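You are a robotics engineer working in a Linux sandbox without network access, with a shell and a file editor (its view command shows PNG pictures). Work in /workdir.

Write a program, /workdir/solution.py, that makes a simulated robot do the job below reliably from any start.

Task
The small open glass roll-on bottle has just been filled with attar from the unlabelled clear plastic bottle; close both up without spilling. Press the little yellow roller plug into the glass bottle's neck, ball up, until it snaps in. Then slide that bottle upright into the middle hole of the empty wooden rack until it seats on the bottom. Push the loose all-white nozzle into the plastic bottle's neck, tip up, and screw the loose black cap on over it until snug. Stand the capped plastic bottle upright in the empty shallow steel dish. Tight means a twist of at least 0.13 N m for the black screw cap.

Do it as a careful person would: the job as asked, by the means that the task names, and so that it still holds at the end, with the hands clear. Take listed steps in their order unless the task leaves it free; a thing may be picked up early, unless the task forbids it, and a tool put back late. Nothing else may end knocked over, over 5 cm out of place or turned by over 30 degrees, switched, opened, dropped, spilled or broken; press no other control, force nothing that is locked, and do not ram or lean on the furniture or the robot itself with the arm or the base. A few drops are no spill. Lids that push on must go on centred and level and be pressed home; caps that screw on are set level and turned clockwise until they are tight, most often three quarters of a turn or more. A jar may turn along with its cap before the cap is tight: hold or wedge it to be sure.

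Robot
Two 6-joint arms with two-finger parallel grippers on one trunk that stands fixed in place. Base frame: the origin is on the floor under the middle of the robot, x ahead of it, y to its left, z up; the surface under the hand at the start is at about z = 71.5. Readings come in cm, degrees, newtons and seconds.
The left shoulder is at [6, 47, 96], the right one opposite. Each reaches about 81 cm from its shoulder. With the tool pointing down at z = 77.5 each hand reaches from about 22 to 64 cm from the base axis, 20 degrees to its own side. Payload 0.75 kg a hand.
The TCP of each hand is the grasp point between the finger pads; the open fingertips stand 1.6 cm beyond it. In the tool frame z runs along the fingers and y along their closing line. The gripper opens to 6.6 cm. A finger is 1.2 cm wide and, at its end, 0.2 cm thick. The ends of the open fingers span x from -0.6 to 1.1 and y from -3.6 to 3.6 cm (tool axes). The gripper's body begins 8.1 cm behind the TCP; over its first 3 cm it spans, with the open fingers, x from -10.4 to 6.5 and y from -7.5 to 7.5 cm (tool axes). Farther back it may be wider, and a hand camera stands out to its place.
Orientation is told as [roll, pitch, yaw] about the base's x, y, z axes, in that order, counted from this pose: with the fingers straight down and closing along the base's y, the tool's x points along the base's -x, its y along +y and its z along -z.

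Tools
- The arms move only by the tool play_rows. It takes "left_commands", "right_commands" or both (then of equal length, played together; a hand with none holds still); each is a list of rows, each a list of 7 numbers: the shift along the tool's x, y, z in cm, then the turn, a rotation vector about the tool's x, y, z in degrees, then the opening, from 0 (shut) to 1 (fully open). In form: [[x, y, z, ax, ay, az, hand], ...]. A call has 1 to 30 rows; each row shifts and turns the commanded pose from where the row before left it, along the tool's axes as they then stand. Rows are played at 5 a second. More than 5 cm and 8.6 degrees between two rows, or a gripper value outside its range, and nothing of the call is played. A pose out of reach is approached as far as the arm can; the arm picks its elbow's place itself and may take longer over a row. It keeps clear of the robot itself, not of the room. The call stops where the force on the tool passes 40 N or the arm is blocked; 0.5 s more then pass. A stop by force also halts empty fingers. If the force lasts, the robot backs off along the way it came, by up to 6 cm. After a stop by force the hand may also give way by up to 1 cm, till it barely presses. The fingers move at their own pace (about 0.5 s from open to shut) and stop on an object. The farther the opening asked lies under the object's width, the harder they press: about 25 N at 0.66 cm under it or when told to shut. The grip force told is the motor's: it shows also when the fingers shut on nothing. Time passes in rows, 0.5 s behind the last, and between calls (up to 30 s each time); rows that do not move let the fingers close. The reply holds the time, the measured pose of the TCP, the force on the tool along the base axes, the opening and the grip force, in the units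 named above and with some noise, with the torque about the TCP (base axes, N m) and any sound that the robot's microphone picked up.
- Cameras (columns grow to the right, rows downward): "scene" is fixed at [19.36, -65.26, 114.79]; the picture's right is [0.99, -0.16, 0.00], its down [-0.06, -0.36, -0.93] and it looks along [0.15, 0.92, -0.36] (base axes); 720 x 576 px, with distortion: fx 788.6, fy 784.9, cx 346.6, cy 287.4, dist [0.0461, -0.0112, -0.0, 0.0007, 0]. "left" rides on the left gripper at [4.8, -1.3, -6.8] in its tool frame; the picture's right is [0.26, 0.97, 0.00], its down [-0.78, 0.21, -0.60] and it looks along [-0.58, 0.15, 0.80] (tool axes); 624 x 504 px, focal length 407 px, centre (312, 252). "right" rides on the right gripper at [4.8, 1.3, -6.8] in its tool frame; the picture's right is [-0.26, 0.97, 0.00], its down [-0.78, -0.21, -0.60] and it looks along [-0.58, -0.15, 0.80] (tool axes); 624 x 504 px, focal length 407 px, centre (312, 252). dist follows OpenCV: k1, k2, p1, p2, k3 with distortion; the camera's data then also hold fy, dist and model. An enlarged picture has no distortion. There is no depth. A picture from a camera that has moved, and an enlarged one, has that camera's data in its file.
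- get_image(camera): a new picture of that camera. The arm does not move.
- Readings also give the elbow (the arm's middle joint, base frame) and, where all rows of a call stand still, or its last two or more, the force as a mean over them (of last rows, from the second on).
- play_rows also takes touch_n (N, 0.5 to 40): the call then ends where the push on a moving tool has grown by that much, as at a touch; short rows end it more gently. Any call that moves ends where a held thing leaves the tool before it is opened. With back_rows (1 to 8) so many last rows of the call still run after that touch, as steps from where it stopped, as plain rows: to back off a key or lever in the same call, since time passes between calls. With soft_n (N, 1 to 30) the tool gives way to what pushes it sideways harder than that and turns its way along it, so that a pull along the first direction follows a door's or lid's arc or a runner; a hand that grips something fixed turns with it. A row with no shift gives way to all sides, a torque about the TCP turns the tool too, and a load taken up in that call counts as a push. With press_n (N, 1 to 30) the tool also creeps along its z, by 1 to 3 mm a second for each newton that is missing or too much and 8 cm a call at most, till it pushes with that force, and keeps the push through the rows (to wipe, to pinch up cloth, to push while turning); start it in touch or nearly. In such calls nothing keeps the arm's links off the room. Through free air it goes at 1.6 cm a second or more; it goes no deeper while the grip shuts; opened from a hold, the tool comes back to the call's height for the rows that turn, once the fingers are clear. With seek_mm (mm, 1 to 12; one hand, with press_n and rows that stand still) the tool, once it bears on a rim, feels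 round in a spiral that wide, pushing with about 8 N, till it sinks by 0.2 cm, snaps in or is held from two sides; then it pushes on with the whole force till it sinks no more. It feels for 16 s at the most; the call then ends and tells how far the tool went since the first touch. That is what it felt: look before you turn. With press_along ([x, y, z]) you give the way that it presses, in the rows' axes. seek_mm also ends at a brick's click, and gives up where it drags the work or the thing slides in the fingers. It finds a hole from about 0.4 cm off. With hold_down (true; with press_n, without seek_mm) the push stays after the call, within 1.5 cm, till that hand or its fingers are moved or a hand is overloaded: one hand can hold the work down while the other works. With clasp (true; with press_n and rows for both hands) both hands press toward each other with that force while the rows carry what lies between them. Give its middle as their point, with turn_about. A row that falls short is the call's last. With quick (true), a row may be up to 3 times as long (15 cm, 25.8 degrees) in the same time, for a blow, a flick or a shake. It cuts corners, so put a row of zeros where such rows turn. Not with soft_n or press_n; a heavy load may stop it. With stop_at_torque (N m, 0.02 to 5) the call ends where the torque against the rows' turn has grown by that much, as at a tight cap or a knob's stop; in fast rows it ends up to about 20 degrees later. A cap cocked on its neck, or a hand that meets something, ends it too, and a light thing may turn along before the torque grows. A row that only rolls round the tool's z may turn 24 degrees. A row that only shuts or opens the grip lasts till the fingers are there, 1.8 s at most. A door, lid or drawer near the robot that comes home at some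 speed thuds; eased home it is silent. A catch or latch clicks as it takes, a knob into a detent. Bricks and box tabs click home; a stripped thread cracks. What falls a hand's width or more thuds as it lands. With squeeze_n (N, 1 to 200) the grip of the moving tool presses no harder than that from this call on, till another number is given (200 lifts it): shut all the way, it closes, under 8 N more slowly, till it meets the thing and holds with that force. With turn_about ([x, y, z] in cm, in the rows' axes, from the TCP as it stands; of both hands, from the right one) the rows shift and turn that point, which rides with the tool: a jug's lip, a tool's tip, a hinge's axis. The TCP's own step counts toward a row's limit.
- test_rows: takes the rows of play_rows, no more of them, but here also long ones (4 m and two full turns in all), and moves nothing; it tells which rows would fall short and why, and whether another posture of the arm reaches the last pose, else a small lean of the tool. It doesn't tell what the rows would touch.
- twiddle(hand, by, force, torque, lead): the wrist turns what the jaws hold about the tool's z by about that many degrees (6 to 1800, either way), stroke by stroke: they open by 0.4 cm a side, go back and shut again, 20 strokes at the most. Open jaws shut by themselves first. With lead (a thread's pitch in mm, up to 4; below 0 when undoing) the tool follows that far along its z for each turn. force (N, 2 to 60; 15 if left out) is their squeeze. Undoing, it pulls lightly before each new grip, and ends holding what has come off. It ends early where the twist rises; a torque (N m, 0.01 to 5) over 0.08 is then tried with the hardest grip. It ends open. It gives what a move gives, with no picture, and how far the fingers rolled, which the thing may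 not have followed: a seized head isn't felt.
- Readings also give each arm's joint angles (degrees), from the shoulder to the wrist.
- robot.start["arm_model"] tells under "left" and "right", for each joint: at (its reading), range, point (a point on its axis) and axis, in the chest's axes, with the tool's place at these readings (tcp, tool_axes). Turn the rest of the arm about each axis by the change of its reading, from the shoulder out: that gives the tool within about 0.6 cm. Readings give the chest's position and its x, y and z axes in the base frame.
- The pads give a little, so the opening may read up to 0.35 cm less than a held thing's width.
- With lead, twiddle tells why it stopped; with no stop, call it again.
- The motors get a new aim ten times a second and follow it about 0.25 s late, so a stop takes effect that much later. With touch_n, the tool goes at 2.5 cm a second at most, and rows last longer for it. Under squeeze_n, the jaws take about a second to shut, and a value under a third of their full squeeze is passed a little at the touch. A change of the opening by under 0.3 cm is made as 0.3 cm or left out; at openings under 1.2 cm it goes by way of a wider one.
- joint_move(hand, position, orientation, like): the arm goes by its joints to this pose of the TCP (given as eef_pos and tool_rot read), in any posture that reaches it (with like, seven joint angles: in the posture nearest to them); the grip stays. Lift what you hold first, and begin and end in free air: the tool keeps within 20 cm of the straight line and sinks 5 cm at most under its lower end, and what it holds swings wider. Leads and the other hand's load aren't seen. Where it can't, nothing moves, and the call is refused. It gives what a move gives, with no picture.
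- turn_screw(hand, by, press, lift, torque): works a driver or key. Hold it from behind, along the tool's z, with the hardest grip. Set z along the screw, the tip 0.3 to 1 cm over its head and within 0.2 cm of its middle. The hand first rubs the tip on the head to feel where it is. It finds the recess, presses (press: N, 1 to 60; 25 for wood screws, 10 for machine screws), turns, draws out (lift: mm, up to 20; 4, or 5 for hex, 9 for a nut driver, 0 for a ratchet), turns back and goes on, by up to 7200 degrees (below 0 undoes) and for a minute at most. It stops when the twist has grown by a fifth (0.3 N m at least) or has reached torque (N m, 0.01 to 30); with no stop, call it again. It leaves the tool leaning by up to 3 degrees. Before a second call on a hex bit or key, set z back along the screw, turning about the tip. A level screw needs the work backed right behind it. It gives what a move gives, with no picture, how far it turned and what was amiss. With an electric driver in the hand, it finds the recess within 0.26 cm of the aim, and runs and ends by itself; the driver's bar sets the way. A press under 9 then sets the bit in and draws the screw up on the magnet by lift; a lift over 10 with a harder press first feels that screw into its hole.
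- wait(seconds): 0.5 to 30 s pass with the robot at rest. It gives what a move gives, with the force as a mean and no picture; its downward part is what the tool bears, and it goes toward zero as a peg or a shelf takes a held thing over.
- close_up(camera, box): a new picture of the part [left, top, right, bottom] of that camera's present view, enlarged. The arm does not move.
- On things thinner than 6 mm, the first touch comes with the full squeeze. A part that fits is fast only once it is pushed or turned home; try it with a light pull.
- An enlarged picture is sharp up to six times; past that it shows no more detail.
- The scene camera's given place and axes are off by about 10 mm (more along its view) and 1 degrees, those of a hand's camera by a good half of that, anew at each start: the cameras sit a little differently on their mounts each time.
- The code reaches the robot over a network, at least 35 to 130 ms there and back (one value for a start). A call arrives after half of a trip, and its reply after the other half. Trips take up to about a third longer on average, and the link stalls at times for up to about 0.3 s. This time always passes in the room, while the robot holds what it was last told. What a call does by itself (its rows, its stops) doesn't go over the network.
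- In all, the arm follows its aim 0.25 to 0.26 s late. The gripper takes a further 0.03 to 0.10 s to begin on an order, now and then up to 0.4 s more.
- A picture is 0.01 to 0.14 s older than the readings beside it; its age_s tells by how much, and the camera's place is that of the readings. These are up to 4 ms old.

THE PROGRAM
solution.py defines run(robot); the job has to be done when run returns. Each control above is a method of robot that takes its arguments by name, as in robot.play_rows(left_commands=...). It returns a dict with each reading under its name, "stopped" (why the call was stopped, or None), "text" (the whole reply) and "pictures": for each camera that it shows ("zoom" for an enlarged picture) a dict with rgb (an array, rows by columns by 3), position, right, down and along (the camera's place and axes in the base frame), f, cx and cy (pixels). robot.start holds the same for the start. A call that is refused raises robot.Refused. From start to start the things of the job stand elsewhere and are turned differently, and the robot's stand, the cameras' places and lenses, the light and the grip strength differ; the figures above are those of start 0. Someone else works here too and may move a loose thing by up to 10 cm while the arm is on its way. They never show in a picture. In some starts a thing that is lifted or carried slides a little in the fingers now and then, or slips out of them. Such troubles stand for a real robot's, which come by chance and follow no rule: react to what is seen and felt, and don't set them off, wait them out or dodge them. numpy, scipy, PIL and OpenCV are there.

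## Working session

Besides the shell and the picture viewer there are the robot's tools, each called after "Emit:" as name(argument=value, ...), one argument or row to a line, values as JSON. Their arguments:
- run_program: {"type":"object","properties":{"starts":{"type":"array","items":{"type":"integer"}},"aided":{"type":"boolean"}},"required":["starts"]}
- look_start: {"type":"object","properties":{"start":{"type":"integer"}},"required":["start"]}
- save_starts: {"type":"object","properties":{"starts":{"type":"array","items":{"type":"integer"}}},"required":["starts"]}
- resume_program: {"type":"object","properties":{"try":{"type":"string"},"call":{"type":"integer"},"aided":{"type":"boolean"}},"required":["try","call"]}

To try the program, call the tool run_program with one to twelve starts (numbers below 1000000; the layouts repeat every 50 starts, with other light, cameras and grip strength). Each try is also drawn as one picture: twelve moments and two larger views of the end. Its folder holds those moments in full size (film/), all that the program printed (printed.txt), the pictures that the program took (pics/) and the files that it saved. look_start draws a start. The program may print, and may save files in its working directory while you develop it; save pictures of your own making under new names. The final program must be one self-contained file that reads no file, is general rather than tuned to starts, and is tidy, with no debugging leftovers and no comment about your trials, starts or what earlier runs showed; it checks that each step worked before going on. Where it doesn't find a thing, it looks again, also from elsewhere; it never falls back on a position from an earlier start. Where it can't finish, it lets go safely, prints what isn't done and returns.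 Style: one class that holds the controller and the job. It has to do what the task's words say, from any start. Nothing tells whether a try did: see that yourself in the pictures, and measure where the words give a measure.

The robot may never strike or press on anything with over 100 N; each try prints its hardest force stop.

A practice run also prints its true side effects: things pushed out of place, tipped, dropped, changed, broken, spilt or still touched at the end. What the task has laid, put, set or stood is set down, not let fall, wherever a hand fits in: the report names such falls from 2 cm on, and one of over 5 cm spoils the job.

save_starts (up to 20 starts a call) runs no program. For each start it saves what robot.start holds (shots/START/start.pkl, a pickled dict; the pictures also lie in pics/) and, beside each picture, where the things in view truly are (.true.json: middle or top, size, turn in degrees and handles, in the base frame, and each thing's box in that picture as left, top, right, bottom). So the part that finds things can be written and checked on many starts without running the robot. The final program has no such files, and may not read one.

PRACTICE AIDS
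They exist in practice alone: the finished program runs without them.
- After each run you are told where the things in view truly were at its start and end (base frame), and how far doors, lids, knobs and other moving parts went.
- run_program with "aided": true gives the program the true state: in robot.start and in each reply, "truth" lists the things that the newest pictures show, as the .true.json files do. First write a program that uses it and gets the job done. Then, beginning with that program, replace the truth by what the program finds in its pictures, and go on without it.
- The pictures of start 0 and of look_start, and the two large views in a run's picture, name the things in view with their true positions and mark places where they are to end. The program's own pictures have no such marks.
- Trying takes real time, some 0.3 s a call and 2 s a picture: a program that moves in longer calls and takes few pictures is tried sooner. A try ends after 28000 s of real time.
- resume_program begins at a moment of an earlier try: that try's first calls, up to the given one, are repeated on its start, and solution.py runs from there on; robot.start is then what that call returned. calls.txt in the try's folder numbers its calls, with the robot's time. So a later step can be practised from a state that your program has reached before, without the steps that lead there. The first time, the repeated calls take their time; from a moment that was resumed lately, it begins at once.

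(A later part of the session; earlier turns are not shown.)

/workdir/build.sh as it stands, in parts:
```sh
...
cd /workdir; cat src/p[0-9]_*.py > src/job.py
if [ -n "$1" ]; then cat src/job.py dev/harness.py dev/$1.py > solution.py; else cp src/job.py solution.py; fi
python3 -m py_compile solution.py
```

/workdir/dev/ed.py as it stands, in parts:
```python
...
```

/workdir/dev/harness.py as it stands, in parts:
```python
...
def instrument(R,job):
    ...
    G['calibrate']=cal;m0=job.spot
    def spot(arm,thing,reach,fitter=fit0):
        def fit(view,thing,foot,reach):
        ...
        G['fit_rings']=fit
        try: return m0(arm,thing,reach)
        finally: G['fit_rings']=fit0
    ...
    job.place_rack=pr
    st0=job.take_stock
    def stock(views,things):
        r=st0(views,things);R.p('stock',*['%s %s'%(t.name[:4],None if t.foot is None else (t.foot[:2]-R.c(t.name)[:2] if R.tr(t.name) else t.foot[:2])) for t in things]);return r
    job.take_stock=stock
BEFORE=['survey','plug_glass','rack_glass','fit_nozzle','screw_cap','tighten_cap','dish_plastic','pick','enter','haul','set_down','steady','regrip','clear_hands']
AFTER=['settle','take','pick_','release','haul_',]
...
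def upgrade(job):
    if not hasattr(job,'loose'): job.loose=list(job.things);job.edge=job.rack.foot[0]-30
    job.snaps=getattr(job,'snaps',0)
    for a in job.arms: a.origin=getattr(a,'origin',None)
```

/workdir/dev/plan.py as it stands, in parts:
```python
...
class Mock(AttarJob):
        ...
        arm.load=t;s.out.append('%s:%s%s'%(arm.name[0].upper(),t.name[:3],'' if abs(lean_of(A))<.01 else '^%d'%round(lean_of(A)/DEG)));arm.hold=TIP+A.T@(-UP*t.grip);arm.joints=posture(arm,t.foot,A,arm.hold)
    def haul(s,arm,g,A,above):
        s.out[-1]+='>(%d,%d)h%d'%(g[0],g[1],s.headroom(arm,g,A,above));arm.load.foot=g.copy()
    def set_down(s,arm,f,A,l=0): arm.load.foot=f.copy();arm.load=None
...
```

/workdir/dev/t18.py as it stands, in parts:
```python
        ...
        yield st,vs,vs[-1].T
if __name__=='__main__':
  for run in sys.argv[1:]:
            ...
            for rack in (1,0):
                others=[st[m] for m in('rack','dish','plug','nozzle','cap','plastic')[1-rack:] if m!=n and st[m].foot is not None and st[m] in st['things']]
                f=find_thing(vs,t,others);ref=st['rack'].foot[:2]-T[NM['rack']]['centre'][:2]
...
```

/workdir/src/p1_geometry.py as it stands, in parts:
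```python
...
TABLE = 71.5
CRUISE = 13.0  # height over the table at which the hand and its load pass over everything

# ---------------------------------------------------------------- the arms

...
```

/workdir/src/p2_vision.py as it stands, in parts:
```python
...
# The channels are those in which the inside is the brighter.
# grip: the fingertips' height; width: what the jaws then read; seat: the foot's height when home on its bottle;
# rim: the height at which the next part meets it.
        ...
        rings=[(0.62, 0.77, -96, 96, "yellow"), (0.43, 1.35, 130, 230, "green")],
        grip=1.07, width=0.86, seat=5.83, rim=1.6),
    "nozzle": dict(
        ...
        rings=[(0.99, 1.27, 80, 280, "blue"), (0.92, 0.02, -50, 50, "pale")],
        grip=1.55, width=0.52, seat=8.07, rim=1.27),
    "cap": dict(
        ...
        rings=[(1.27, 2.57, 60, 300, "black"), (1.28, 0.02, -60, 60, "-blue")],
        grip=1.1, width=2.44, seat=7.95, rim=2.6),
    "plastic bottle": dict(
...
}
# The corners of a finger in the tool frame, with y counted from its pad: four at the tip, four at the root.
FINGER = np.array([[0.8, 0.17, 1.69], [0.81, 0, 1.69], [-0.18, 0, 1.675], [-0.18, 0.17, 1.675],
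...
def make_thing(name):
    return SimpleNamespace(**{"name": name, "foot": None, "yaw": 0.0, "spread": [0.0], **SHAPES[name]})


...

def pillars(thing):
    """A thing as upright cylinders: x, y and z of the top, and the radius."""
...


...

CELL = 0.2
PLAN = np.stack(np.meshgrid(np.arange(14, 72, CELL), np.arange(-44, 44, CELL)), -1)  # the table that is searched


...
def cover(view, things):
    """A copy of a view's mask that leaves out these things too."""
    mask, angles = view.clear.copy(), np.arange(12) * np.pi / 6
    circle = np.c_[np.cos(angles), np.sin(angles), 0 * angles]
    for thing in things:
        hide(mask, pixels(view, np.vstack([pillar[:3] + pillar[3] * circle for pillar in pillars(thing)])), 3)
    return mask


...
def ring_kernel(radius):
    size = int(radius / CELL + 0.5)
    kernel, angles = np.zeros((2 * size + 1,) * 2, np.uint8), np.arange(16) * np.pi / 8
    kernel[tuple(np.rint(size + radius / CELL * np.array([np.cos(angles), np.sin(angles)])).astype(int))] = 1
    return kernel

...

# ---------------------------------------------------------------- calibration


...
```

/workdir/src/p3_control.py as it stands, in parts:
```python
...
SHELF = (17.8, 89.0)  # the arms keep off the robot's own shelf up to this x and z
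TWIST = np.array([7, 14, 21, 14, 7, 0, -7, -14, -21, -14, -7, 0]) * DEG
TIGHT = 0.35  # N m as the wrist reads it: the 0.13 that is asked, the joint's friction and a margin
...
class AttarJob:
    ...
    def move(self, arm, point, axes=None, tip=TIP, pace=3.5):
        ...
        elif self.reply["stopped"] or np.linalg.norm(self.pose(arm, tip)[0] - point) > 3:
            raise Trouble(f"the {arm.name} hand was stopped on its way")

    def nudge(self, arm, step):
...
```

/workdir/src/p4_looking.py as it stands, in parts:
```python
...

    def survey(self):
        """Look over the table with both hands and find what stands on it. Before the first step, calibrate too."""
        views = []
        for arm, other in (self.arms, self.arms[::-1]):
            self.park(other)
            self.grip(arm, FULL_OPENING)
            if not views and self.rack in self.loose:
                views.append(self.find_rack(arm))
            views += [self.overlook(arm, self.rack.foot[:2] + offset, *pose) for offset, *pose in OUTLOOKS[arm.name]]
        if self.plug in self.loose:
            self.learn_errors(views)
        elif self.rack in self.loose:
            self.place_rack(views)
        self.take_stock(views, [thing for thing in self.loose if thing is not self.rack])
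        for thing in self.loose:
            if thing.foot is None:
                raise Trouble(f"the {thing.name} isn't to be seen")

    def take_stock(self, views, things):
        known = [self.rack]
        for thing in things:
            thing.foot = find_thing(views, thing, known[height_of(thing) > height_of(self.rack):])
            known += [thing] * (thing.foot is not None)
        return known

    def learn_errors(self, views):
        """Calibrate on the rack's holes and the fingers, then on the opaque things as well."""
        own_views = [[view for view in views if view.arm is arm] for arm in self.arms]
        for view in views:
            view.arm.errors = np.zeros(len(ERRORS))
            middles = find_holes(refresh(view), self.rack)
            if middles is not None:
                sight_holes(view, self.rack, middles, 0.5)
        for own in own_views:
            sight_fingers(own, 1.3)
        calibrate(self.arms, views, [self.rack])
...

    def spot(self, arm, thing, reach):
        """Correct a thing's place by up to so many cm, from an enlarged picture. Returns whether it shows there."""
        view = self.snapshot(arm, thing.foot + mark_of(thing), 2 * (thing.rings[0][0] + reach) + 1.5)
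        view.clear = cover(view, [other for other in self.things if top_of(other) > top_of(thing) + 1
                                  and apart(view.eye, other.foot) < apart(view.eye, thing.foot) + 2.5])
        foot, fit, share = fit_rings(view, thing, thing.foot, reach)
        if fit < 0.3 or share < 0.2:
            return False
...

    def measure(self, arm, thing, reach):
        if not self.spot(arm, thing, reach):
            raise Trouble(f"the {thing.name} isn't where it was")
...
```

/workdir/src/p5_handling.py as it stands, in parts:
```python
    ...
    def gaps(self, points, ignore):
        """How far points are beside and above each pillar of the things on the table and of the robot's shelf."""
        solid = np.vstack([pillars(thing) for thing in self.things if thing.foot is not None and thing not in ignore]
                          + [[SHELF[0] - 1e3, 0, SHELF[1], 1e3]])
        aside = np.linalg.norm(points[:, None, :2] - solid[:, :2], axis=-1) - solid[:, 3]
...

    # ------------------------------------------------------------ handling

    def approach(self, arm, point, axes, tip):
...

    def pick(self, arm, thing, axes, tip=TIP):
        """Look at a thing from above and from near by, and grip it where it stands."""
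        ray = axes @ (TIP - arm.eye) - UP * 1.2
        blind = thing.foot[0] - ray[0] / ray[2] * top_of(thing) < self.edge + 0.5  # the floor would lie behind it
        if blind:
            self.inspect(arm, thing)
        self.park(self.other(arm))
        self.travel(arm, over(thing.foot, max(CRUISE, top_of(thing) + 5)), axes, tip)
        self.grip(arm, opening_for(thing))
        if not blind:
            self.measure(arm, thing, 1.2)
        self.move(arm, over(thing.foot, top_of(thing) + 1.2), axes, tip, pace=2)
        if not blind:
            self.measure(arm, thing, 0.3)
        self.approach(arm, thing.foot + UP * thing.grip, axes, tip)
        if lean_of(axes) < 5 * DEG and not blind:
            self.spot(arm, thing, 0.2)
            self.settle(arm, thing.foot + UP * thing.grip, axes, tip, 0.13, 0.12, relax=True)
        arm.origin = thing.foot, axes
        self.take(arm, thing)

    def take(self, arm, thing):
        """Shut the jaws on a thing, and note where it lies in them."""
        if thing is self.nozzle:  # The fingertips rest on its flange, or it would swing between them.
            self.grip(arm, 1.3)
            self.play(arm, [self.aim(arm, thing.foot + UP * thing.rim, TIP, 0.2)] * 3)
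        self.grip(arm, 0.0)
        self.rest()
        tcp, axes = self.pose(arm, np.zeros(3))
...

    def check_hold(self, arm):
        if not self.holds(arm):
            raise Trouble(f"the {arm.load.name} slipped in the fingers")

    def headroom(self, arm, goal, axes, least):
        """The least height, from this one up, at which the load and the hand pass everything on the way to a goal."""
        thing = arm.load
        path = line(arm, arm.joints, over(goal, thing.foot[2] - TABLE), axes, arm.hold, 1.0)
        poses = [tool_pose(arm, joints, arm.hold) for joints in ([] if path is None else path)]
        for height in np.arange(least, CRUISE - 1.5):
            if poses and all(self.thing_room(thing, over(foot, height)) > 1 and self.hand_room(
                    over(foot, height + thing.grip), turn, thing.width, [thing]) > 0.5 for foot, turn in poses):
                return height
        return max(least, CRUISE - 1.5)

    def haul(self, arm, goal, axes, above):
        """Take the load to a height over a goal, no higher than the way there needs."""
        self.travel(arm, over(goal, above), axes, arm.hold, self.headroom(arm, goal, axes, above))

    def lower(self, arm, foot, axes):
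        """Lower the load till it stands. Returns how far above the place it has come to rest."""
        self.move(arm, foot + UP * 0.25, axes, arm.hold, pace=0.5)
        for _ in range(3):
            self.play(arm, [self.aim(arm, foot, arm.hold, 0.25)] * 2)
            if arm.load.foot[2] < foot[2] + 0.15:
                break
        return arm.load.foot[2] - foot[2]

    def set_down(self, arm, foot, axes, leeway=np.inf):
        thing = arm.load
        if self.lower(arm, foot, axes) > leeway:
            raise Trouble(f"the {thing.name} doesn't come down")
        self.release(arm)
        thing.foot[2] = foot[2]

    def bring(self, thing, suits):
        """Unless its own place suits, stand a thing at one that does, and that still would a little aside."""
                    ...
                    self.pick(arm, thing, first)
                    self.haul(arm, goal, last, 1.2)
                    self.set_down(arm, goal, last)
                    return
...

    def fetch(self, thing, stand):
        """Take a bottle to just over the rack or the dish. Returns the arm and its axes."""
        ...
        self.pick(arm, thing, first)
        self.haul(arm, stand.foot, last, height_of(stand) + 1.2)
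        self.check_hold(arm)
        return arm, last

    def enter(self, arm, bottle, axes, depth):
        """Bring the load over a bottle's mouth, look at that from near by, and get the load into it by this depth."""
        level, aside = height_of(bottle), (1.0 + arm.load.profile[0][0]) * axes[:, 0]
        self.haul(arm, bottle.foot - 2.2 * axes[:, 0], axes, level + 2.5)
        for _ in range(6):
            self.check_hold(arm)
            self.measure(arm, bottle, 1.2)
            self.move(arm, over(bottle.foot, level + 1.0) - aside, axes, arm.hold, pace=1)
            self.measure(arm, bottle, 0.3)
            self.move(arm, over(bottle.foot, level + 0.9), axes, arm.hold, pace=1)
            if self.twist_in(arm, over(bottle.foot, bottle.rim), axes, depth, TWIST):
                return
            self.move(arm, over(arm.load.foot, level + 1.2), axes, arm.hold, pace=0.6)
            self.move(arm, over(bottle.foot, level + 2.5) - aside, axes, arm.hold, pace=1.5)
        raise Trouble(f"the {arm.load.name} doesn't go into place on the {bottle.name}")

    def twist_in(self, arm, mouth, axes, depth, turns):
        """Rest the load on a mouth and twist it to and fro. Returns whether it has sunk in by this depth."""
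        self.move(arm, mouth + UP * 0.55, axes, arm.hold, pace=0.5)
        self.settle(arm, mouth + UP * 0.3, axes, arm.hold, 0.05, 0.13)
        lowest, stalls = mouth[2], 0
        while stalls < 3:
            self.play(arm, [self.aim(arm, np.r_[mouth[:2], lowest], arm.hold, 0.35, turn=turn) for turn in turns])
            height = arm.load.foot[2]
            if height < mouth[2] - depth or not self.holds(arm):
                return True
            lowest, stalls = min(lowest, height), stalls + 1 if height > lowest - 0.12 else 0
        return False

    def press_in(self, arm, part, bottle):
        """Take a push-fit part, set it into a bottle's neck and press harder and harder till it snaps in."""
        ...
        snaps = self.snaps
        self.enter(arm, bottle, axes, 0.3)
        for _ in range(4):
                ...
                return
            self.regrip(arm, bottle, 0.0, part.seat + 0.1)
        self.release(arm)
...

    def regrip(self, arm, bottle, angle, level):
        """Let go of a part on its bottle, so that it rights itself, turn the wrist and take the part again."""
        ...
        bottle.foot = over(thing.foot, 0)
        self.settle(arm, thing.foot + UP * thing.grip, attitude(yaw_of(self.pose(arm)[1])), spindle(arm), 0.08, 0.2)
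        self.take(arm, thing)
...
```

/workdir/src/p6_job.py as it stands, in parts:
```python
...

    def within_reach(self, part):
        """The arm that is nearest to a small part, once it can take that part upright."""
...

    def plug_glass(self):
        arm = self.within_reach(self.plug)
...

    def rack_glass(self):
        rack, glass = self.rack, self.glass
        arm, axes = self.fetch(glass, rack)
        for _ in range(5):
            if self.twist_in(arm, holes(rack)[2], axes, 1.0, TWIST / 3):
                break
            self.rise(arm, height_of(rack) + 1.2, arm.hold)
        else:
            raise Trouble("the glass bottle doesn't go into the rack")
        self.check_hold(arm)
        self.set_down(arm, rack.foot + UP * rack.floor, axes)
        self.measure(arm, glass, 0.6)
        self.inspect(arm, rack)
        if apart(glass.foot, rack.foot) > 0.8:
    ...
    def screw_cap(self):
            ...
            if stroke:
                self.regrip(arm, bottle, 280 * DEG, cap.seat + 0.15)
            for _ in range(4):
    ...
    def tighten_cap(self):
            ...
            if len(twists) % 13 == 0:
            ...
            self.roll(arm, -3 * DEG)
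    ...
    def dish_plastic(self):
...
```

View /workdir/m1.png

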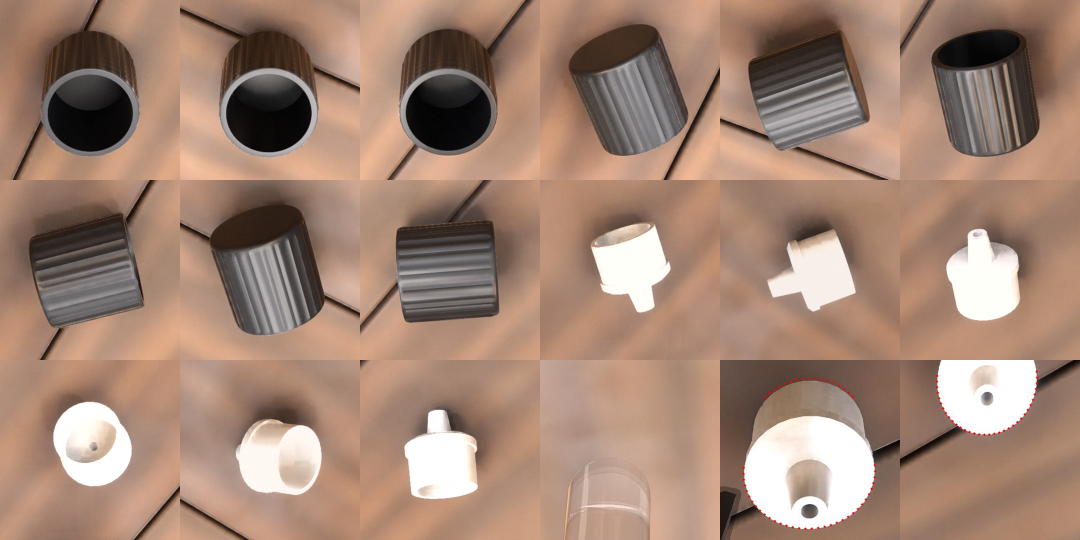

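```bash
cd /workdir/dev; python3 - <<'E'
from ed import *
sub('src/p2_vision.py',
('''# grip: the fingertips' height;''','''# looks, to tell how a part lies: cylinders of (radius, bottom, top, colour).
# grip: the fingertips' height;'''),
('''        grip=1.07, width=0.86''','''        looks=[(0.48, 0, 0.72, "white"), (0.62, 0.72, 0.82, "yellow"), (0.52, 0.82, 1.3, "yellow"),
               (0.33, 1.3, 1.55, "white")],
        grip=1.07, width=0.86'''),
('''        grip=1.55, width=0.52''','''        looks=[(0.92, 0, 1.07, "white"), (1.0, 1.07, 1.27, "white"), (0.28, 1.27, 2.15, "white")],
        grip=1.55, width=0.52'''),
('''        grip=1.1, width=2.44''','''        looks=[(1.1, 0, 0, "hollow"), (1.29, 0, 2.6, "black")],
        grip=1.1, width=2.44'''),
('''{"name": name, "foot": None, "yaw": 0.0, "spread": [0.0], **SHAPES[name]}''','''{"name": name, "foot": None, "axis": UP, "yaw": 0.0, "spread": [0.0], "looks": [],
                              **SHAPES[name]}'''),
('''# ---------------------------------------------------------------- calibration
''','''def colours(view):
    """For each colour of the small parts, a picture that is 1 where it shows and -1 where it doesn't."""
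    white, yellow, black, hollow = (np.clip((channel(view, name, 0.7) - level) / span, -1, 1) for name, level, span in (
        ("pale", 0.25, 0.2), ("yellow", 0.3, 0.2), ("black", -0.5, 0.2), ("-green", -0.15, 0.05)))
    return dict(white=white, yellow=yellow, black=black, hollow=black + np.maximum(2 * hollow, -0.5))


def lying(thing, axis):
    """The rims of a part's cylinders when it rests with its axis so, and its middle, from the table under that."""
    across = rotation(UP * heading(axis)) @ rotation([0, np.arccos(np.clip(axis[2], -1, 1)), 0])
    rims = np.array([np.vstack([radius * CIRCLE + UP * (height - height_of(thing) / 2) for height in ends])
                     for radius, *ends, _ in thing.looks]) @ across.T
    middle = -UP * rims[..., 2].min()
    return rims + middle, middle


def fit_pose(views, thing, others, cell=0.07, size=48, reach=12):
    """The place under a part's middle and the axis with which its looks explain the views best."""
    steps = cell * np.arange(-size - reach, size + reach + 1)
    grid, plans = thing.foot + np.stack(np.meshgrid(steps, steps, 0), -1)[:, :, 0], []
    for view in views:
        places = pixels(view, grid)
        seen = sample(cover(view, others), places)
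        if sample(view.clear, places).mean() > 0.8 and apart(view.eye, thing.foot) < view.eye[2] - TABLE:
            plans.append((view.eye - thing.foot, {name: sample(image, places) * seen
                                                  for name, image in colours(view).items()}))
    best = 0.0, thing.foot, UP
    for tilt in np.array([0, 80, 90, 100, 115, 130, 145, 180]) * DEG:
        for turn in np.arange(0, 360, 10 if np.sin(tilt) > 0.1 else 360) * DEG:
            axis, scores = rotation(UP * turn) @ [np.sin(tilt), 0, np.cos(tilt)], np.zeros((2 * reach + 1,) * 2)
            rims = lying(thing, axis)[0]
            for eye, plan in plans:
                shadows = eye[:2] + (rims[..., :2] - eye[:2]) * eye[2] / (eye[2] - rims[..., 2:])
                stencil = np.full((2 * size + 1,) * 2, -1, np.float32)
                for i in np.argsort(rims.mean(1) @ eye):
                    corners = cv2.convexHull(np.rint(16 * (shadows[i] / cell + size)).astype(np.int32))
                    cv2.fillConvexPoly(stencil, corners, int(i), shift=4)
                for name in {look[3] for look in thing.looks}:
                    mask = np.isin(stencil, [i for i, look in enumerate(thing.looks) if look[3] == name])
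                    scores += cv2.matchTemplate(plan[name], mask.astype(np.float32), cv2.TM_CCORR)
            if scores.max() > best[0]:
                best = scores.max(), grid[size:, size:][np.unravel_index(scores.argmax(), scores.shape)], axis
            DBG[round(tilt / DEG)] = max(DBG.get(round(tilt / DEG), -1e9), scores.max() / max(len(plans), 1) * cell ** 2); DBG['n'] = len(plans)
    return best[1:]


DBG = {}
# ---------------------------------------------------------------- calibration
'''),
('''    mask, angles = view.clear.copy(), np.arange(12) * np.pi / 6
    circle = np.c_[np.cos(angles), np.sin(angles), 0 * angles]
''','''    mask = view.clear.copy()
'''),('pillar[3] * circle','pillar[3] * CIRCLE'),
('''CELL = 0.2
''','''CELL = 0.2
CIRCLE = np.array([[np.cos(angle), np.sin(angle), 0] for angle in np.arange(16) * np.pi / 8])
'''),
('''    kernel, angles = np.zeros((2 * size + 1,) * 2, np.uint8), np.arange(16) * np.pi / 8
    kernel[tuple(np.rint(size + radius / CELL * np.array([np.cos(angles), np.sin(angles)])).astype(int))] = 1
''','''    kernel = np.zeros((2 * size + 1,) * 2, np.uint8)
    kernel[tuple(np.rint(size + radius / CELL * CIRCLE[:, :2].T).astype(int))] = 1
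'''))
E
cd ..; ./build.sh; cd dev; cat > t22.py <<'E'
from t18 import *
def rep(tag,vs,n,T,off,others=()):
    t=make_thing(n);t.foot=over(np.array(T['centre'][:2])+off+[.3,-.2],0);J.DBG.clear();t0=time.time();f,a=fit_pose(vs,t,others);D=dict(J.DBG);k=D.pop('n');s=sorted(D.items(),key=lambda x:-x[1])
    return '%s%s %3d->%3d h%4d e%.2f n%d %s'%(tag,n[:3],T['tilt'],round(np.arccos(a[2])/DEG),heading(a)/DEG,np.linalg.norm(f[:2]-T['centre'][:2]-off),k,' '.join('%d:%.2f'%x for x in s[:3]))
if __name__=='__main__':
  if len(sys.argv)==1:
    for n in('cap','nozzle'):
        for V,T,off in pickle.load(open('../runs/044_start200/%s.pkl'%n,'rb')):
            print(rep('',[v for v,z in V],n,T,off),'|',rep('z',[z for v,z in V],n,T,off)[4:])
  for run in sys.argv[1:]:
    for k,(st,vs,T) in enumerate(surveys(run)):
        if k>1: break
        off=st['nozzle'].foot[:2]-T[NM['nozzle']]['centre'][:2];t0=time.time()
        print(run[-3:],' | '.join(rep('',vs,n,T[NM[n]],off,[st[m] for m in NM if m!=n and st[m].foot is not None]) for n in('plug','nozzle','cap')[:1 if k else 3] if st[n] in st['loose']),'%.0fs'%(time.time()-t0),flush=True)
E
python3 t22.py; python3 t22.py ../runs/041_*
```

```text
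cap 180->180 h   0 e0.06 n3 180:12.39 145:9.56 130:7.44 |  180->180 h   0 e0.06 n2 180:12.60 145:9.66 130:7.36
cap 180->180 h   0 e0.08 n3 180:12.72 145:9.85 130:7.75 |  180->180 h   0 e0.08 n2 180:12.46 145:9.36 130:7.27
cap 180->180 h   0 e0.08 n3 180:12.68 145:9.56 130:7.47 |  180->180 h   0 e0.05 n2 180:12.47 145:9.53 130:7.27
cap 180->180 h   0 e0.08 n3 180:12.54 145:9.86 130:7.77 |  180->180 h   0 e0.05 n2 180:12.73 145:9.63 130:7.57
cap 180->180 h   0 e0.05 n3 180:12.64 145:9.64 130:7.54 |  180->180 h   0 e0.09 n2 180:12.47 145:9.43 130:7.36
cap  89-> 90 h 130 e0.06 n3 90:7.56 100:7.10 80:6.60 |   89-> 90 h 130 e0.02 n2 90:6.30 100:6.08 80:5.83
cap  89-> 90 h-140 e0.05 n3 90:6.96 80:6.61 0:6.18 |   89-> 90 h-140 e0.09 n2 90:6.60 80:6.53 100:5.86
noz   0->  0 h   0 e0.16 n3 0:3.62 130:3.32 100:3.27 |    0->145 h -50 e0.16 n1 145:3.51 0:3.43 130:3.26
noz  81-> 80 h -40 e0.17 n3 80:3.85 90:3.83 100:3.67 |   81-> 80 h -30 e0.18 n1 80:3.36 90:3.25 100:3.14
noz   0->  0 h   0 e0.16 n3 0:3.64 130:3.38 100:3.31 |    0->145 h -59 e0.09 n1 145:3.48 0:3.40 130:3.32
noz  81-> 80 h -40 e0.16 n3 80:3.79 90:3.70 100:3.57 |   81-> 80 h -40 e0.16 n1 80:3.51 90:3.33 100:3.20
noz   0->  0 h   0 e0.24 n3 0:3.54 130:3.28 100:3.25 |    0->145 h -59 e0.18 n1 145:3.49 0:3.41 130:3.31
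noz 133->130 h -40 e0.18 n3 130:3.77 115:3.53 100:3.51 |  133->130 h -40 e0.18 n1 130:3.79 115:3.71 145:3.68
208 plu   0->  0 h   0 e0.05 n11 0:0.94 145:0.51 130:0.47 | noz   0->  0 h   0 e0.02 n10 0:4.16 130:3.82 115:3.73 | cap   0->  0 h   0 e0.12 n8 0:6.71 90:5.78 80:5.52 8s
208 plu 143->145 h  10 e0.15 n8 145:1.21 130:0.98 180:0.94 3s
215 plu   0->  0 h   0 e0.05 n12 0:0.57 145:0.28 130:0.25 | noz   0->  0 h   0 e0.08 n6 0:3.81 130:3.54 115:3.50 | cap   0->  0 h   0 e0.12 n7 0:3.66 90:2.66 80:2.40 7s
215  0s
216 plu   0->  0 h   0 e0.08 n11 0:0.87 145:0.27 130:0.24 | noz   0->  0 h   0 e0.02 n7 0:3.80 130:3.44 115:3.40 | cap   0->  0 h   0 e0.17 n7 0:5.15 90:4.00 80:3.85 7s
216 plu 179->180 h   0 e0.24 n11 180:0.94 145:0.79 130:0.63 4s
218 plu   0->  0 h   0 e0.08 n10 0:0.91 145:0.20 130:0.18 | noz   0->  0 h   0 e0.02 n5 0:3.84 130:3.50 115:3.46 | cap   0->  0 h   0 e0.11 n7 0:5.23 90:4.11 80:3.97 6s
224 plu   0->  0 h   0 e0.18 n12 0:0.64 145:0.45 130:0.43 | noz   0->  0 h   0 e0.02 n7 0:4.01 130:3.74 115:3.65 | cap   0->  0 h   0 e0.47 n7 0:5.39 90:4.65 80:4.26 8s
226 plu   0->  0 h   0 e0.05 n11 0:1.09 145:0.28 180:0.26 | noz   0->  0 h   0 e0.02 n5 0:4.20 130:3.98 115:3.90 | cap   0->  0 h   0 e0.20 n7 0:4.34 90:3.25 80:3.18 7s
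228 plu   0->  0 h   0 e0.08 n11 0:0.93 145:0.43 130:0.42 | noz   0->  0 h   0 e0.02 n9 0:3.93 130:3.62 115:3.55 | cap   0->  0 h   0 e0.27 n7 0:4.29 90:3.43 80:3.10 8s
232 plu   0->  0 h   0 e0.08 n11 0:1.22 145:0.34 130:0.30 | noz   0->  0 h   0 e0.02 n6 0:4.01 130:3.79 115:3.68 | cap   0->  0 h   0 e0.26 n7 0:4.67 90:3.79 80:3.39 7s
```

```bash
cd /workdir/dev; cat > t23.py <<'E'
from load import *
import re
for run in sorted(glob.glob('../runs/041_*')+glob.glob('../runs/039_*')):
    R,job,V=load(run);D=pickle.load(open(run+'/log.pkl','rb'));S=sorted(D['states'].items());L=open(run+'/o.txt').read().split('\n');out=[]
    for i,l in enumerate(L):
        m=re.match(r'#(\d+) t\d+ +measure (plug|nozzle|cap) \[(.*?)\]',l)
        if not m: continue
        c=int(m[1]);n=m[2];f=np.array(m[3].split(),float);v=[v for v in V if v.call==c][0]
        if v.T[NM[n]]['tilt']>20 or f[2]<75 and (n=='cap' or 'approach' in '' or not L[i-1].count('/settle')): continue
        st=pickle.loads([s for k,(_,s) in S if k<c][-1]);v.arm=st[v.arm.name];refresh(v);t=make_thing(n);z=v.T[NM[n]]['centre'][2]-height_of(t)/2
        rs=np.arange(-.8,.81,.2);q=np.array([fit_rings(v,t,np.r_[f[:2],z+r],.8)[1] for r in rs]);w=np.maximum(q-.8*q.max(),0)
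        out.append('%s%s %.1f/%.2f(%.2f)'%(n[0],'^' if f[2]>75 else '',rs[q.argmax()],w@rs/w.sum(),q.max()))
    print(run[-12:],*out,flush=True)
E
python3 t23.py
```

```text
039_start200 p -0.2/-0.14(0.86) n -0.2/-0.12(0.67) c^ 0.2/0.13(0.39)
039_start203 p -0.2/-0.12(0.87)
039_start208 p -0.2/-0.11(0.85)
039_start209 p -0.0/-0.11(0.89) n -0.2/-0.11(0.75) c^ -0.0/0.03(0.45)
039_start214 p -0.2/-0.14(0.87) n -0.2/-0.13(0.74) c^ -0.2/-0.08(0.47)
039_start216
039_start217 p -0.2/-0.15(0.87) n -0.0/-0.11(0.76) c^ -0.2/-0.14(0.50)
039_start228 p -0.2/-0.16(0.87)
041_start208 p -0.2/-0.11(0.85)
041_start215 p -0.0/-0.03(0.85) n -0.2/-0.13(0.72) c^ -0.0/-0.07(0.74)
041_start216 p -0.2/-0.14(0.87)
041_start218 p -0.2/-0.13(0.87) n -0.0/-0.09(0.68) c^ 0.2/0.38(0.45)
041_start224 p -0.2/-0.19(0.88) p^ -0.2/-0.17(0.85) n -0.2/-0.17(0.72) c^ 0.2/0.33(0.41)
041_start226 p -0.0/-0.09(0.88) n -0.0/-0.04(0.77) c^ -0.0/-0.09(0.79)
041_start228 p -0.2/-0.20(0.87) n -0.2/-0.20(0.74) c^ -0.0/0.06(0.48)
041_start232 p -0.0/-0.09(0.87) n -0.2/-0.13(0.70) c^ -0.0/-0.04(0.75)
```

```bash
cd /workdir/dev; python3 - <<'E'
from ed import *
# ---- vision
sub('src/p2_vision.py',
('''            DBG[round(tilt / DEG)] = max(DBG.get(round(tilt / DEG), -1e9), scores.max() / max(len(plans), 1) * cell ** 2); DBG['n'] = len(plans)
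''',''),('DBG = {}\n',''),
('''def fit_pose(views, thing, others, cell=0.07, size=48, reach=12):
    """The place under a part's middle and the axis with which its looks explain the views best."""
    steps = cell''','''def fit_pose(views, thing, others):
    """The place under a part's middle and the axis with which its looks explain the views best."""
    cell, size, reach = 0.07, 48, 22
    steps = cell'''),
('''def pillars(thing):''','''def upright(thing):
    return thing.axis[2] > 0.9


def lying(part, axis):
    """The rims of a part's cylinders when it rests with its axis so, and its middle, from the table under that."""
    across = rotation(UP * heading(axis)) @ rotation([0, np.arccos(np.clip(axis[2], -1, 1)), 0])
    rims = np.array([np.vstack([radius * CIRCLE + UP * (height - height_of(part) / 2) for height in ends])
                     for radius, *ends, _ in part.looks]) @ across.T
    middle = -UP * rims[..., 2].min()
    return rims + middle, middle


def lay(part, foot, axis):
    """Note how a part rests on the table. One that has fallen over is gripped round its middle."""
    part.foot, part.axis = foot, axis
    part.grip, part.width = SHAPES[part.name]["grip"], SHAPES[part.name]["width"]
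    if not upright(part):
        part.grip, part.width = max(lying(part, axis)[1][2] - 0.25, 0.45), 2 * max(part.profile)[0] - 0.2


def pillars(thing):'''),
('''CIRCLE = np.array([[np.cos(angle), np.sin(angle), 0] for angle in np.arange(16) * np.pi / 8])
''',''),
('''# The corners of a finger in''','''CIRCLE = np.array([[np.cos(angle), np.sin(angle), 0] for angle in np.arange(16) * np.pi / 8])
# The corners of a finger in'''))
s=open('/workdir/src/p2_vision.py').read();i=s.index('def lying(thing, axis)');j=s.index('def fit_pose');open('/workdir/src/p2_vision.py','w').write(s[:i]+s[j:])
# ---- geometry / control
sub('src/p1_geometry.py',('''pass over everything
''','''pass over everything
LOW = 1.2  # and at which a load is carried where the way is free
'''))
sub('src/p3_control.py',('''TWIST = np''','''BACK = (34.5, 6.5)  # and off what stands at the back: from this far behind the table's edge on, up to this height
LEANS = np.array([-40, 45]) * DEG  # how far the hand can lean back and forward with its fingertips on the table
TWIST = np'''),
('''> 3:
            raise Trouble(f"the {arm.name} hand was stopped''','''> 3:
            self.check_hold(arm)
            raise Trouble(f"the {arm.name} hand was stopped'''))
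# ---- looking
cut('src/p4_looking.py','    def survey(','    def learn_errors','''    def survey(self):
        """Look over the table with both hands and find what is on it. Before anything is taken, calibrate too."""
        views, untouched = [], all(arm.origin is None for arm in self.arms)
        for arm, other in (self.arms, self.arms[::-1]):
            self.park(other)
            self.grip(arm, FULL_OPENING)
            if not views and self.rack in self.loose:
                views.append(self.find_rack(arm))
            views += [self.overlook(arm, self.rack.foot[:2] + offset, *pose) for offset, *pose in OUTLOOKS[arm.name]]
        if untouched:
            self.learn_errors(views)
        elif self.rack in self.loose:
            self.place_rack(views)
        self.take_stock(views, [thing for thing in self.loose if thing is not self.rack])
        for thing in self.loose:
            if thing.foot is None:
                raise Trouble(f"the {thing.name} isn't to be seen")
        for part in self.loose:
            if part.looks and not untouched:
                self.tell_pose(views, part)

    def take_stock(self, views, things):
        """Find one thing after another, leaving out those found. A bottle may stand in the rack or the dish."""
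        known = [self.rack]
        for thing in things:
            stands = [self.rack, self.dish] if thing in (self.glass, self.plastic) else []
            thing.foot = find_thing(views, thing, [other for other in known if other not in stands])
            known += [thing] * (thing.foot is not None)
        return known

    def tell_pose(self, views, part):
        others = [thing for thing in self.things if thing is not part and apart(thing.foot, part.foot) > 4]
        lay(part, *fit_pose(views, part, others))

''')
sub('src/p4_looking.py',('''    def spot(self, arm, thing, reach):
        """Correct a thing's place by up to so many cm, from an enlarged picture. Returns whether it shows there."""
''','''    def spot(self, arm, thing, reach, levels=()):
        """Correct a thing's place by up to so many cm, and choose among levels at which it may stand, from an
        enlarged picture. Returns whether it shows there."""
'''),('''        foot, fit, share = fit_rings(view, thing, thing.foot, reach)
''','''        feet = [over(thing.foot, level) for level in levels] or [thing.foot]
        foot, fit, share = max((fit_rings(view, thing, foot, reach) for foot in feet), key=lambda found: found[1])
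'''),('''    def measure(self, arm, thing, reach):
        if not self.spot(arm, thing, reach):''','''    def measure(self, arm, thing, reach, levels=()):
        if not self.spot(arm, thing, reach, levels):'''))
# ---- handling
sub('src/p5_handling.py',('''each pillar of the things on the table and of the robot's shelf."""''','''each pillar of the things, the robot's shelf and the table's back."""'''),
('''+ [[SHELF[0] - 1e3, 0, SHELF[1], 1e3]])''','''+ [[SHELF[0] - 1e3, 0, SHELF[1], 1e3], [self.edge + BACK[0] + 1e3, 0, TABLE + BACK[1], 1e3]])'''),
('''    # ------------------------------------------------------------ handling
''','''    def fits(self, arm, part, foot, axes):
        """Whether the hand can hold a part at a place with these axes."""
        point = foot + UP * part.grip
        return (np.linalg.norm(point + axes @ (WRIST - TIP) - arm.shoulder) < REACH
                and self.hand_room(point, axes, opening_for(part), [part]) > 0.3
                and at_ease(arm, posture(arm, point, axes, TIP), 11 * DEG))

    def turning_places(self, arm, part):
        """Places, each with a yaw, where the hand can lean from one side to the other with a part."""
        for place in self.free_places(part):
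            for yaw in bearing(arm, place) + np.array([90, -90]) * DEG:
                if all(self.fits(arm, part, place, attitude(yaw, lean)) for lean in LEANS):
                    yield place, yaw

    def turning(self, part):
        """How to take a fallen part across its axis and lean the hand over so that the part's top comes up: the arm,
        its axes, the place and yaw at which to do it, and the last lean. None if there is no way."""
        sites = {arm.name: list(itertools.islice(self.turning_places(arm, part), 30)) for arm in self.arms}
        headings = [heading(part.axis)] if part.axis[2] > -0.95 else np.arange(0, 360, 15) * DEG
        for loss in np.array([0, 12, 40, 60, 80]) * DEG:
            grips = ((0, LEANS[0] + loss, LEANS[1]), (np.pi, LEANS[1] - loss, LEANS[0]))
            for arm, along, (flip, lean, last) in itertools.product(self.arms, headings, grips):
                first = attitude(along + flip, lean)
                if self.fits(arm, part, part.foot, first):
                    joints = posture(arm, over(part.foot, 2), first, TIP)
                    for place, yaw in sites[arm.name]:
                        if line(arm, joints, over(place, 2), attitude(yaw, lean), TIP, 5, 9 * DEG) is not None:
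                            return arm, first, place, yaw, last if loss < 20 * DEG else lean
        return None

    # ------------------------------------------------------------ handling
'''))
cut('src/p5_handling.py','    def pick(','        self.grip(arm, 0.0)\n','''    def pick(self, arm, thing, axes, tip=TIP):
        """Look at a thing from above and from near by, and grip it where it stands."""
        ray = axes @ (TIP - arm.eye) - UP * 1.2
        on_wood = thing.foot[0] - ray[0] / ray[2] * top_of(thing) > self.edge + 0.5  # else the floor lies behind it
        if upright(thing) and not on_wood:
            self.inspect(arm, thing)
        watch, height = upright(thing) and on_wood, max(CRUISE, top_of(thing) + 5)
        self.park(self.other(arm))
        self.travel(arm, over(thing.foot - axes[:, 2] * (height - top_of(thing)) * watch, height), axes, tip)
        self.grip(arm, opening_for(thing))
        if watch:
            self.measure(arm, thing, 1.2)
        self.move(arm, over(thing.foot, top_of(thing) + 1.2), axes, tip, pace=2)
        if watch:
            self.measure(arm, thing, 0.3)
        self.approach(arm, thing.foot + UP * thing.grip, axes, tip)
        if watch and abs(lean_of(axes)) < 5 * DEG:
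            self.spot(arm, thing, 0.2)
            self.settle(arm, thing.foot + UP * thing.grip, axes, tip, 0.13, 0.12, relax=True)
        arm.origin = thing.foot, axes
        self.take(arm, thing)

    def take(self, arm, thing):
        """Shut the jaws on a thing, and note where it lies in them."""
        if thing is self.nozzle and upright(thing):  # The fingertips rest on its flange, or it would swing.
            self.grip(arm, 1.3)
            self.play(arm, [self.aim(arm, thing.foot + UP * thing.rim, TIP, 0.2)] * 3)
''')
cut('src/p5_handling.py','    def check_hold(','    def set_down(','''    def check_hold(self, arm):
        if arm.load is not None and not self.holds(arm):
            raise Trouble(f"the {arm.load.name} slipped from the fingers")

    def headroom(self, arm, foot, axes):
        """The least height at which the load and the hand are clear of everything at a place."""
        thing = arm.load
        for height in np.arange(LOW, CRUISE - 1.5, 0.5):
            if self.thing_room(thing, over(foot, height)) > 1 and self.hand_room(
                    over(foot, height) + axes @ (TIP - arm.hold), axes, thing.width, [thing]) > 0.8:
                return height
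        return CRUISE - 1.5

    def haul(self, arm, goal, axes, above=LOW):
        """Take the load to a height over a goal: low as far as the way is free, then no higher than it needs."""
        path = line(arm, arm.joints, over(goal, arm.load.foot[2] - TABLE), axes, arm.hold, 1.0)
        poses = [tool_pose(arm, joints, arm.hold) for joints in ([] if path is None else path)]
        needs = np.array([self.headroom(arm, *pose) for pose in poses] or [CRUISE - 1.5])
        free = np.argmax(needs > LOW) - 2
        if free > 2:
            self.travel(arm, over(poses[free][0], LOW), poses[free][1], arm.hold, LOW)
        self.travel(arm, over(goal, above), axes, arm.hold, max(above, *needs))
        self.check_hold(arm)

    def lower(self, arm, foot, axes):
        """Lower the load step by step till it stands. Returns how far above the place it has come to rest."""
        if arm.load.foot[2] > foot[2] + LOW + 0.6:
            self.move(arm, foot + UP * LOW, axes, arm.hold, pace=0.8)
        stalls, left = 0, arm.load.foot[2] - foot[2]
        while stalls < 2 and left > 0.1 and self.holds(arm):
            self.play(arm, [self.aim(arm, foot + UP * left, arm.hold, min(left + 0.2, 0.45))] * 2)
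            stalls = stalls + 1 if arm.load.foot[2] - foot[2] > left - 0.12 else 0
            left = arm.load.foot[2] - foot[2]
        return left

''')
sub('src/p5_handling.py',('''                    self.haul(arm, goal, last, 1.2)
''','''                    self.haul(arm, goal, last)
'''),('''height_of(stand) + 1.2)
        self.check_hold(arm)
''','''height_of(stand) + LOW)
'''),
('''    def fetch(''','''    def stand_up(self, part):
        """Stand a part that has fallen over upright again, by a quarter turn at a time."""
        for _ in range(7):
            if upright(part):
                return
            way = self.turning(part)
            if way is None:
                self.make_room(part)
                continue
            arm, first, place, yaw, lean = way
            axes, last = attitude(yaw, lean_of(first)), attitude(yaw, lean)
            self.pick(arm, part, first)
            self.haul(arm, place, axes, LOW + 0.5)
            middle = arm.hold + axes.T @ lying(part, part.axis)[1]
            tilt = np.arccos(part.axis[2]) - abs(lean - lean_of(first))
            self.move(arm, self.pose(arm, middle)[0], last, middle)
            arm.hold = middle - last.T @ lying(part, np.array([np.sin(tilt), 0, np.cos(tilt)]))[1]
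            arm.origin = place, last
            self.rest()
            self.set_down(arm, place, last)
            self.grip(arm, FULL_OPENING)
            self.tell_pose([self.overlook(arm, place, yaw / DEG - turn * np.sign(yaw - bearing(arm, place)), 0, 23)
                            for turn in (0, 90, 180)], part)
        raise Trouble(f"the {part.name} can't be stood up")

    def make_room(self, part):
        """Move the bottles away from a part that the hand can't get at."""
        for bottle in (self.glass, self.plastic):
            if bottle in self.loose:
                self.bring(bottle, lambda foot: apart(foot, part.foot) > 9)

    def fetch('''))
cut('src/p5_handling.py','    def enter(','    def press_in(','''    def enter(self, arm, bottle, axes, depth):
        """Bring the load beside a bottle's mouth, look at that from near by, and get the load into it by this depth."""
        part, level = arm.load, height_of(bottle)
        for _ in range(5):
            self.haul(arm, bottle.foot - (1.0 + part.profile[0][0]) * axes[:, 0], axes, level + LOW)
            self.measure(arm, bottle, 0.9)
            self.move(arm, over(bottle.foot, level + 0.9), axes, arm.hold, pace=1)
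            if not self.twist_in(arm, over(bottle.foot, bottle.rim), depth, TWIST):
                self.regrip(arm, bottle, 0.0, [bottle.rim - 0.75, bottle.rim])
            if part.foot[2] < TABLE + bottle.rim - depth:
                return
        raise Trouble(f"the {part.name} doesn't go into place on the {bottle.name}")

    def twist_in(self, arm, mouth, depth, turns):
        """Rest the load on a mouth and twist it to and fro, a little to one side or another while it doesn't sink.
        Returns whether it has sunk in by this depth and is still held."""
        for height in (0.6, 0.3):
            self.play(arm, [self.aim(arm, mouth + UP * height, arm.hold, 0)] * 2)
        lowest = mouth[2] + 0.05
        for count in range(9):
            if not self.holds(arm) or lowest < mouth[2] - depth:
                break
            aside = 0.15 * CIRCLE[6 * count % len(CIRCLE)] * (count > 0 and lowest > mouth[2] - 0.25)
            place = np.r_[mouth[:2], lowest] + aside
            self.play(arm, [self.aim(arm, place, arm.hold, 0.4, turn=turn) for turn in turns])
            lowest = min(lowest, arm.load.foot[2])
        return self.holds(arm) and lowest < mouth[2] - depth

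''')
sub('src/p5_handling.py',('self.enter(arm, bottle, axes, 0.3)','self.enter(arm, bottle, axes, 0.35)'),('self.regrip(arm, bottle, 0.0, part.seat + 0.1)','self.regrip(arm, bottle, 0.0, [part.seat + 0.1])'))
cut('src/p5_handling.py','    def regrip(','        self.settle(arm, thing.foot + UP * thing.grip, attitude(yaw_of','''    def regrip(self, arm, bottle, angle, levels=()):
        """Let go of a part on its bottle, so that it rights itself, and take it again with the wrist turned.
        Given levels at which it may stand, look for it in between."""
        thing = arm.load
        self.let_go(arm)
        if levels:
            outward = wrap(bearing(arm, thing.foot) - yaw_of(self.pose(arm)[1])) if thing is self.cap else 0.0
            self.roll(arm, outward)  # The cap shows best with the table behind it.
            self.measure(arm, thing, 0.8, levels)
            bottle.foot, angle = over(thing.foot, 0), angle - outward
        self.roll(arm, angle)
''')
# ---- job
cut('src/p6_job.py','    def within_reach(','    def plug_glass','''    def ready(self, part):
        """The arm that is nearest to a small part, once the part stands where that arm can take it upright."""
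        self.stand_up(part)
        arm = min(self.arms, key=lambda arm: apart(arm.shoulder, part.foot))
        if self.stance(arm, part, part.foot) is None:
            self.make_room(part)
        self.bring(part, lambda foot: self.stance(arm, part, foot) is not None)
        return arm

''')
cut('src/p6_job.py','    def rack_glass(','        self.inspect(arm, rack)','''    def rack_glass(self):
        rack, glass, arm = self.rack, self.glass, self.left
        if apart(glass.foot, rack.foot) > 0.8:
            arm, axes = self.fetch(glass, rack)
            if not self.twist_in(arm, holes(rack)[2], 1.0, TWIST / 3):
                raise Trouble("the glass bottle doesn't go into the rack")
            self.set_down(arm, rack.foot + UP * rack.floor, axes)
        glass.foot[2] = TABLE + rack.floor
        self.inspect(arm, glass)
''')
s=open('/workdir/src/p6_job.py').read().replace('within_reach','ready');open('/workdir/src/p6_job.py','w').write(s)
sub('src/p6_job.py',('280 * DEG, cap.seat + 0.15)','280 * DEG, [cap.seat + 0.15])'),('yaw_of(self.pose(arm)[1]), 0)','yaw_of(self.pose(arm)[1]))'),
('''        dish, bottle = self.dish, self.plastic
        arm, axes = self.fetch(bottle, dish)
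        self.set_down(arm, dish.foot + UP * dish.floor, axes, 0.6)
        self.measure(arm, bottle, 0.8)
''','''        dish, bottle, arm = self.dish, self.plastic, self.right
        if apart(bottle.foot, dish.foot) > 1.5:
            arm, axes = self.fetch(bottle, dish)
            self.set_down(arm, dish.foot + UP * dish.floor, axes, 0.9)
        bottle.foot[2] = TABLE + dish.floor
        self.inspect(arm, bottle)
'''),('self.haul(arm, *arm.origin, 1.2)','self.haul(arm, *arm.origin)'))
sub('dev/harness.py',('''    def spot(arm,thing,reach,fitter=fit0):''','''    def spot(arm,thing,reach,levels=(),fitter=fit0):'''),('return m0(arm,thing,reach)','return m0(arm,thing,reach,levels)'),
("'regrip','clear_hands']","'regrip','clear_hands','stand_up','make_room']"),
("    st0=job.take_stock\n","""    tp0=job.tell_pose
    def tp(views,part):
        tp0(views,part);R.p('pose',part.name,part.foot,'tilt %.0f head %.0f'%(np.arccos(part.axis[2])/DEG,heading(part.axis)/DEG),R.tr(part.name))
    job.tell_pose=tp
    st0=job.take_stock
"""),
("    job.snaps=getattr(job,'snaps',0)\n","""    job.snaps=getattr(job,'snaps',0)
    for t in job.things+[job.plug,job.nozzle,job.cap]: t.axis=getattr(t,'axis',UP);t.looks=SHAPES[t.name].get('looks',[])
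"""))
E
cd ..; sed -i 's/within_reach/ready/' dev/plan.py; python3 - <<'E'
s=open('/workdir/dev/plan.py').read()
s=s.replace("def haul(s,arm,g,A,above):\n        s.out[-1]+='>(%d,%d)h%d'%(g[0],g[1],s.headroom(arm,g,A,above));","def haul(s,arm,g,A,above=1.2):\n        s.out[-1]+='>(%d,%d)'%(g[0],g[1]);")
open('/workdir/dev/plan.py','w').write(s)
E
./build.sh x_a; cd dev; python3 plan.py | grep -c . ; python3 plan.py | grep TROUBLE; sed -i "s/for m in('rack','dish','plug'/for m in('dish','plug'/" t18.py; python3 t18.py ../runs/041_* | awk '{printf "%s %s %s %s %s %s | ", substr($1,10),$2,$4,$6,$8,$10}'
```

```text
50
208 0 0.14 0.14 0.09 0.09 | 208 1 0.20 0.20 0.14 0.14 | 208 2 0.15 0.15 0.11 0.11 | 215 0 0.13 0.13 0.02 0.02 | 215 1 0.21 0.21   | 216 0 0.21 0.21 0.25 0.25 | 216 1 0.13 0.13 0.15 0.15 | 216 2 0.27 0.27 None None | 218 0 0.22 0.22 0.10 0.09 | 224 0 0.52 0.52 0.38 0.38 | 226 0 0.09 0.09 0.09 0.09 | 228 0 0.15 0.15 0.18 0.18 | 232 0 0.29 0.29 0.13 0.13 | 
```

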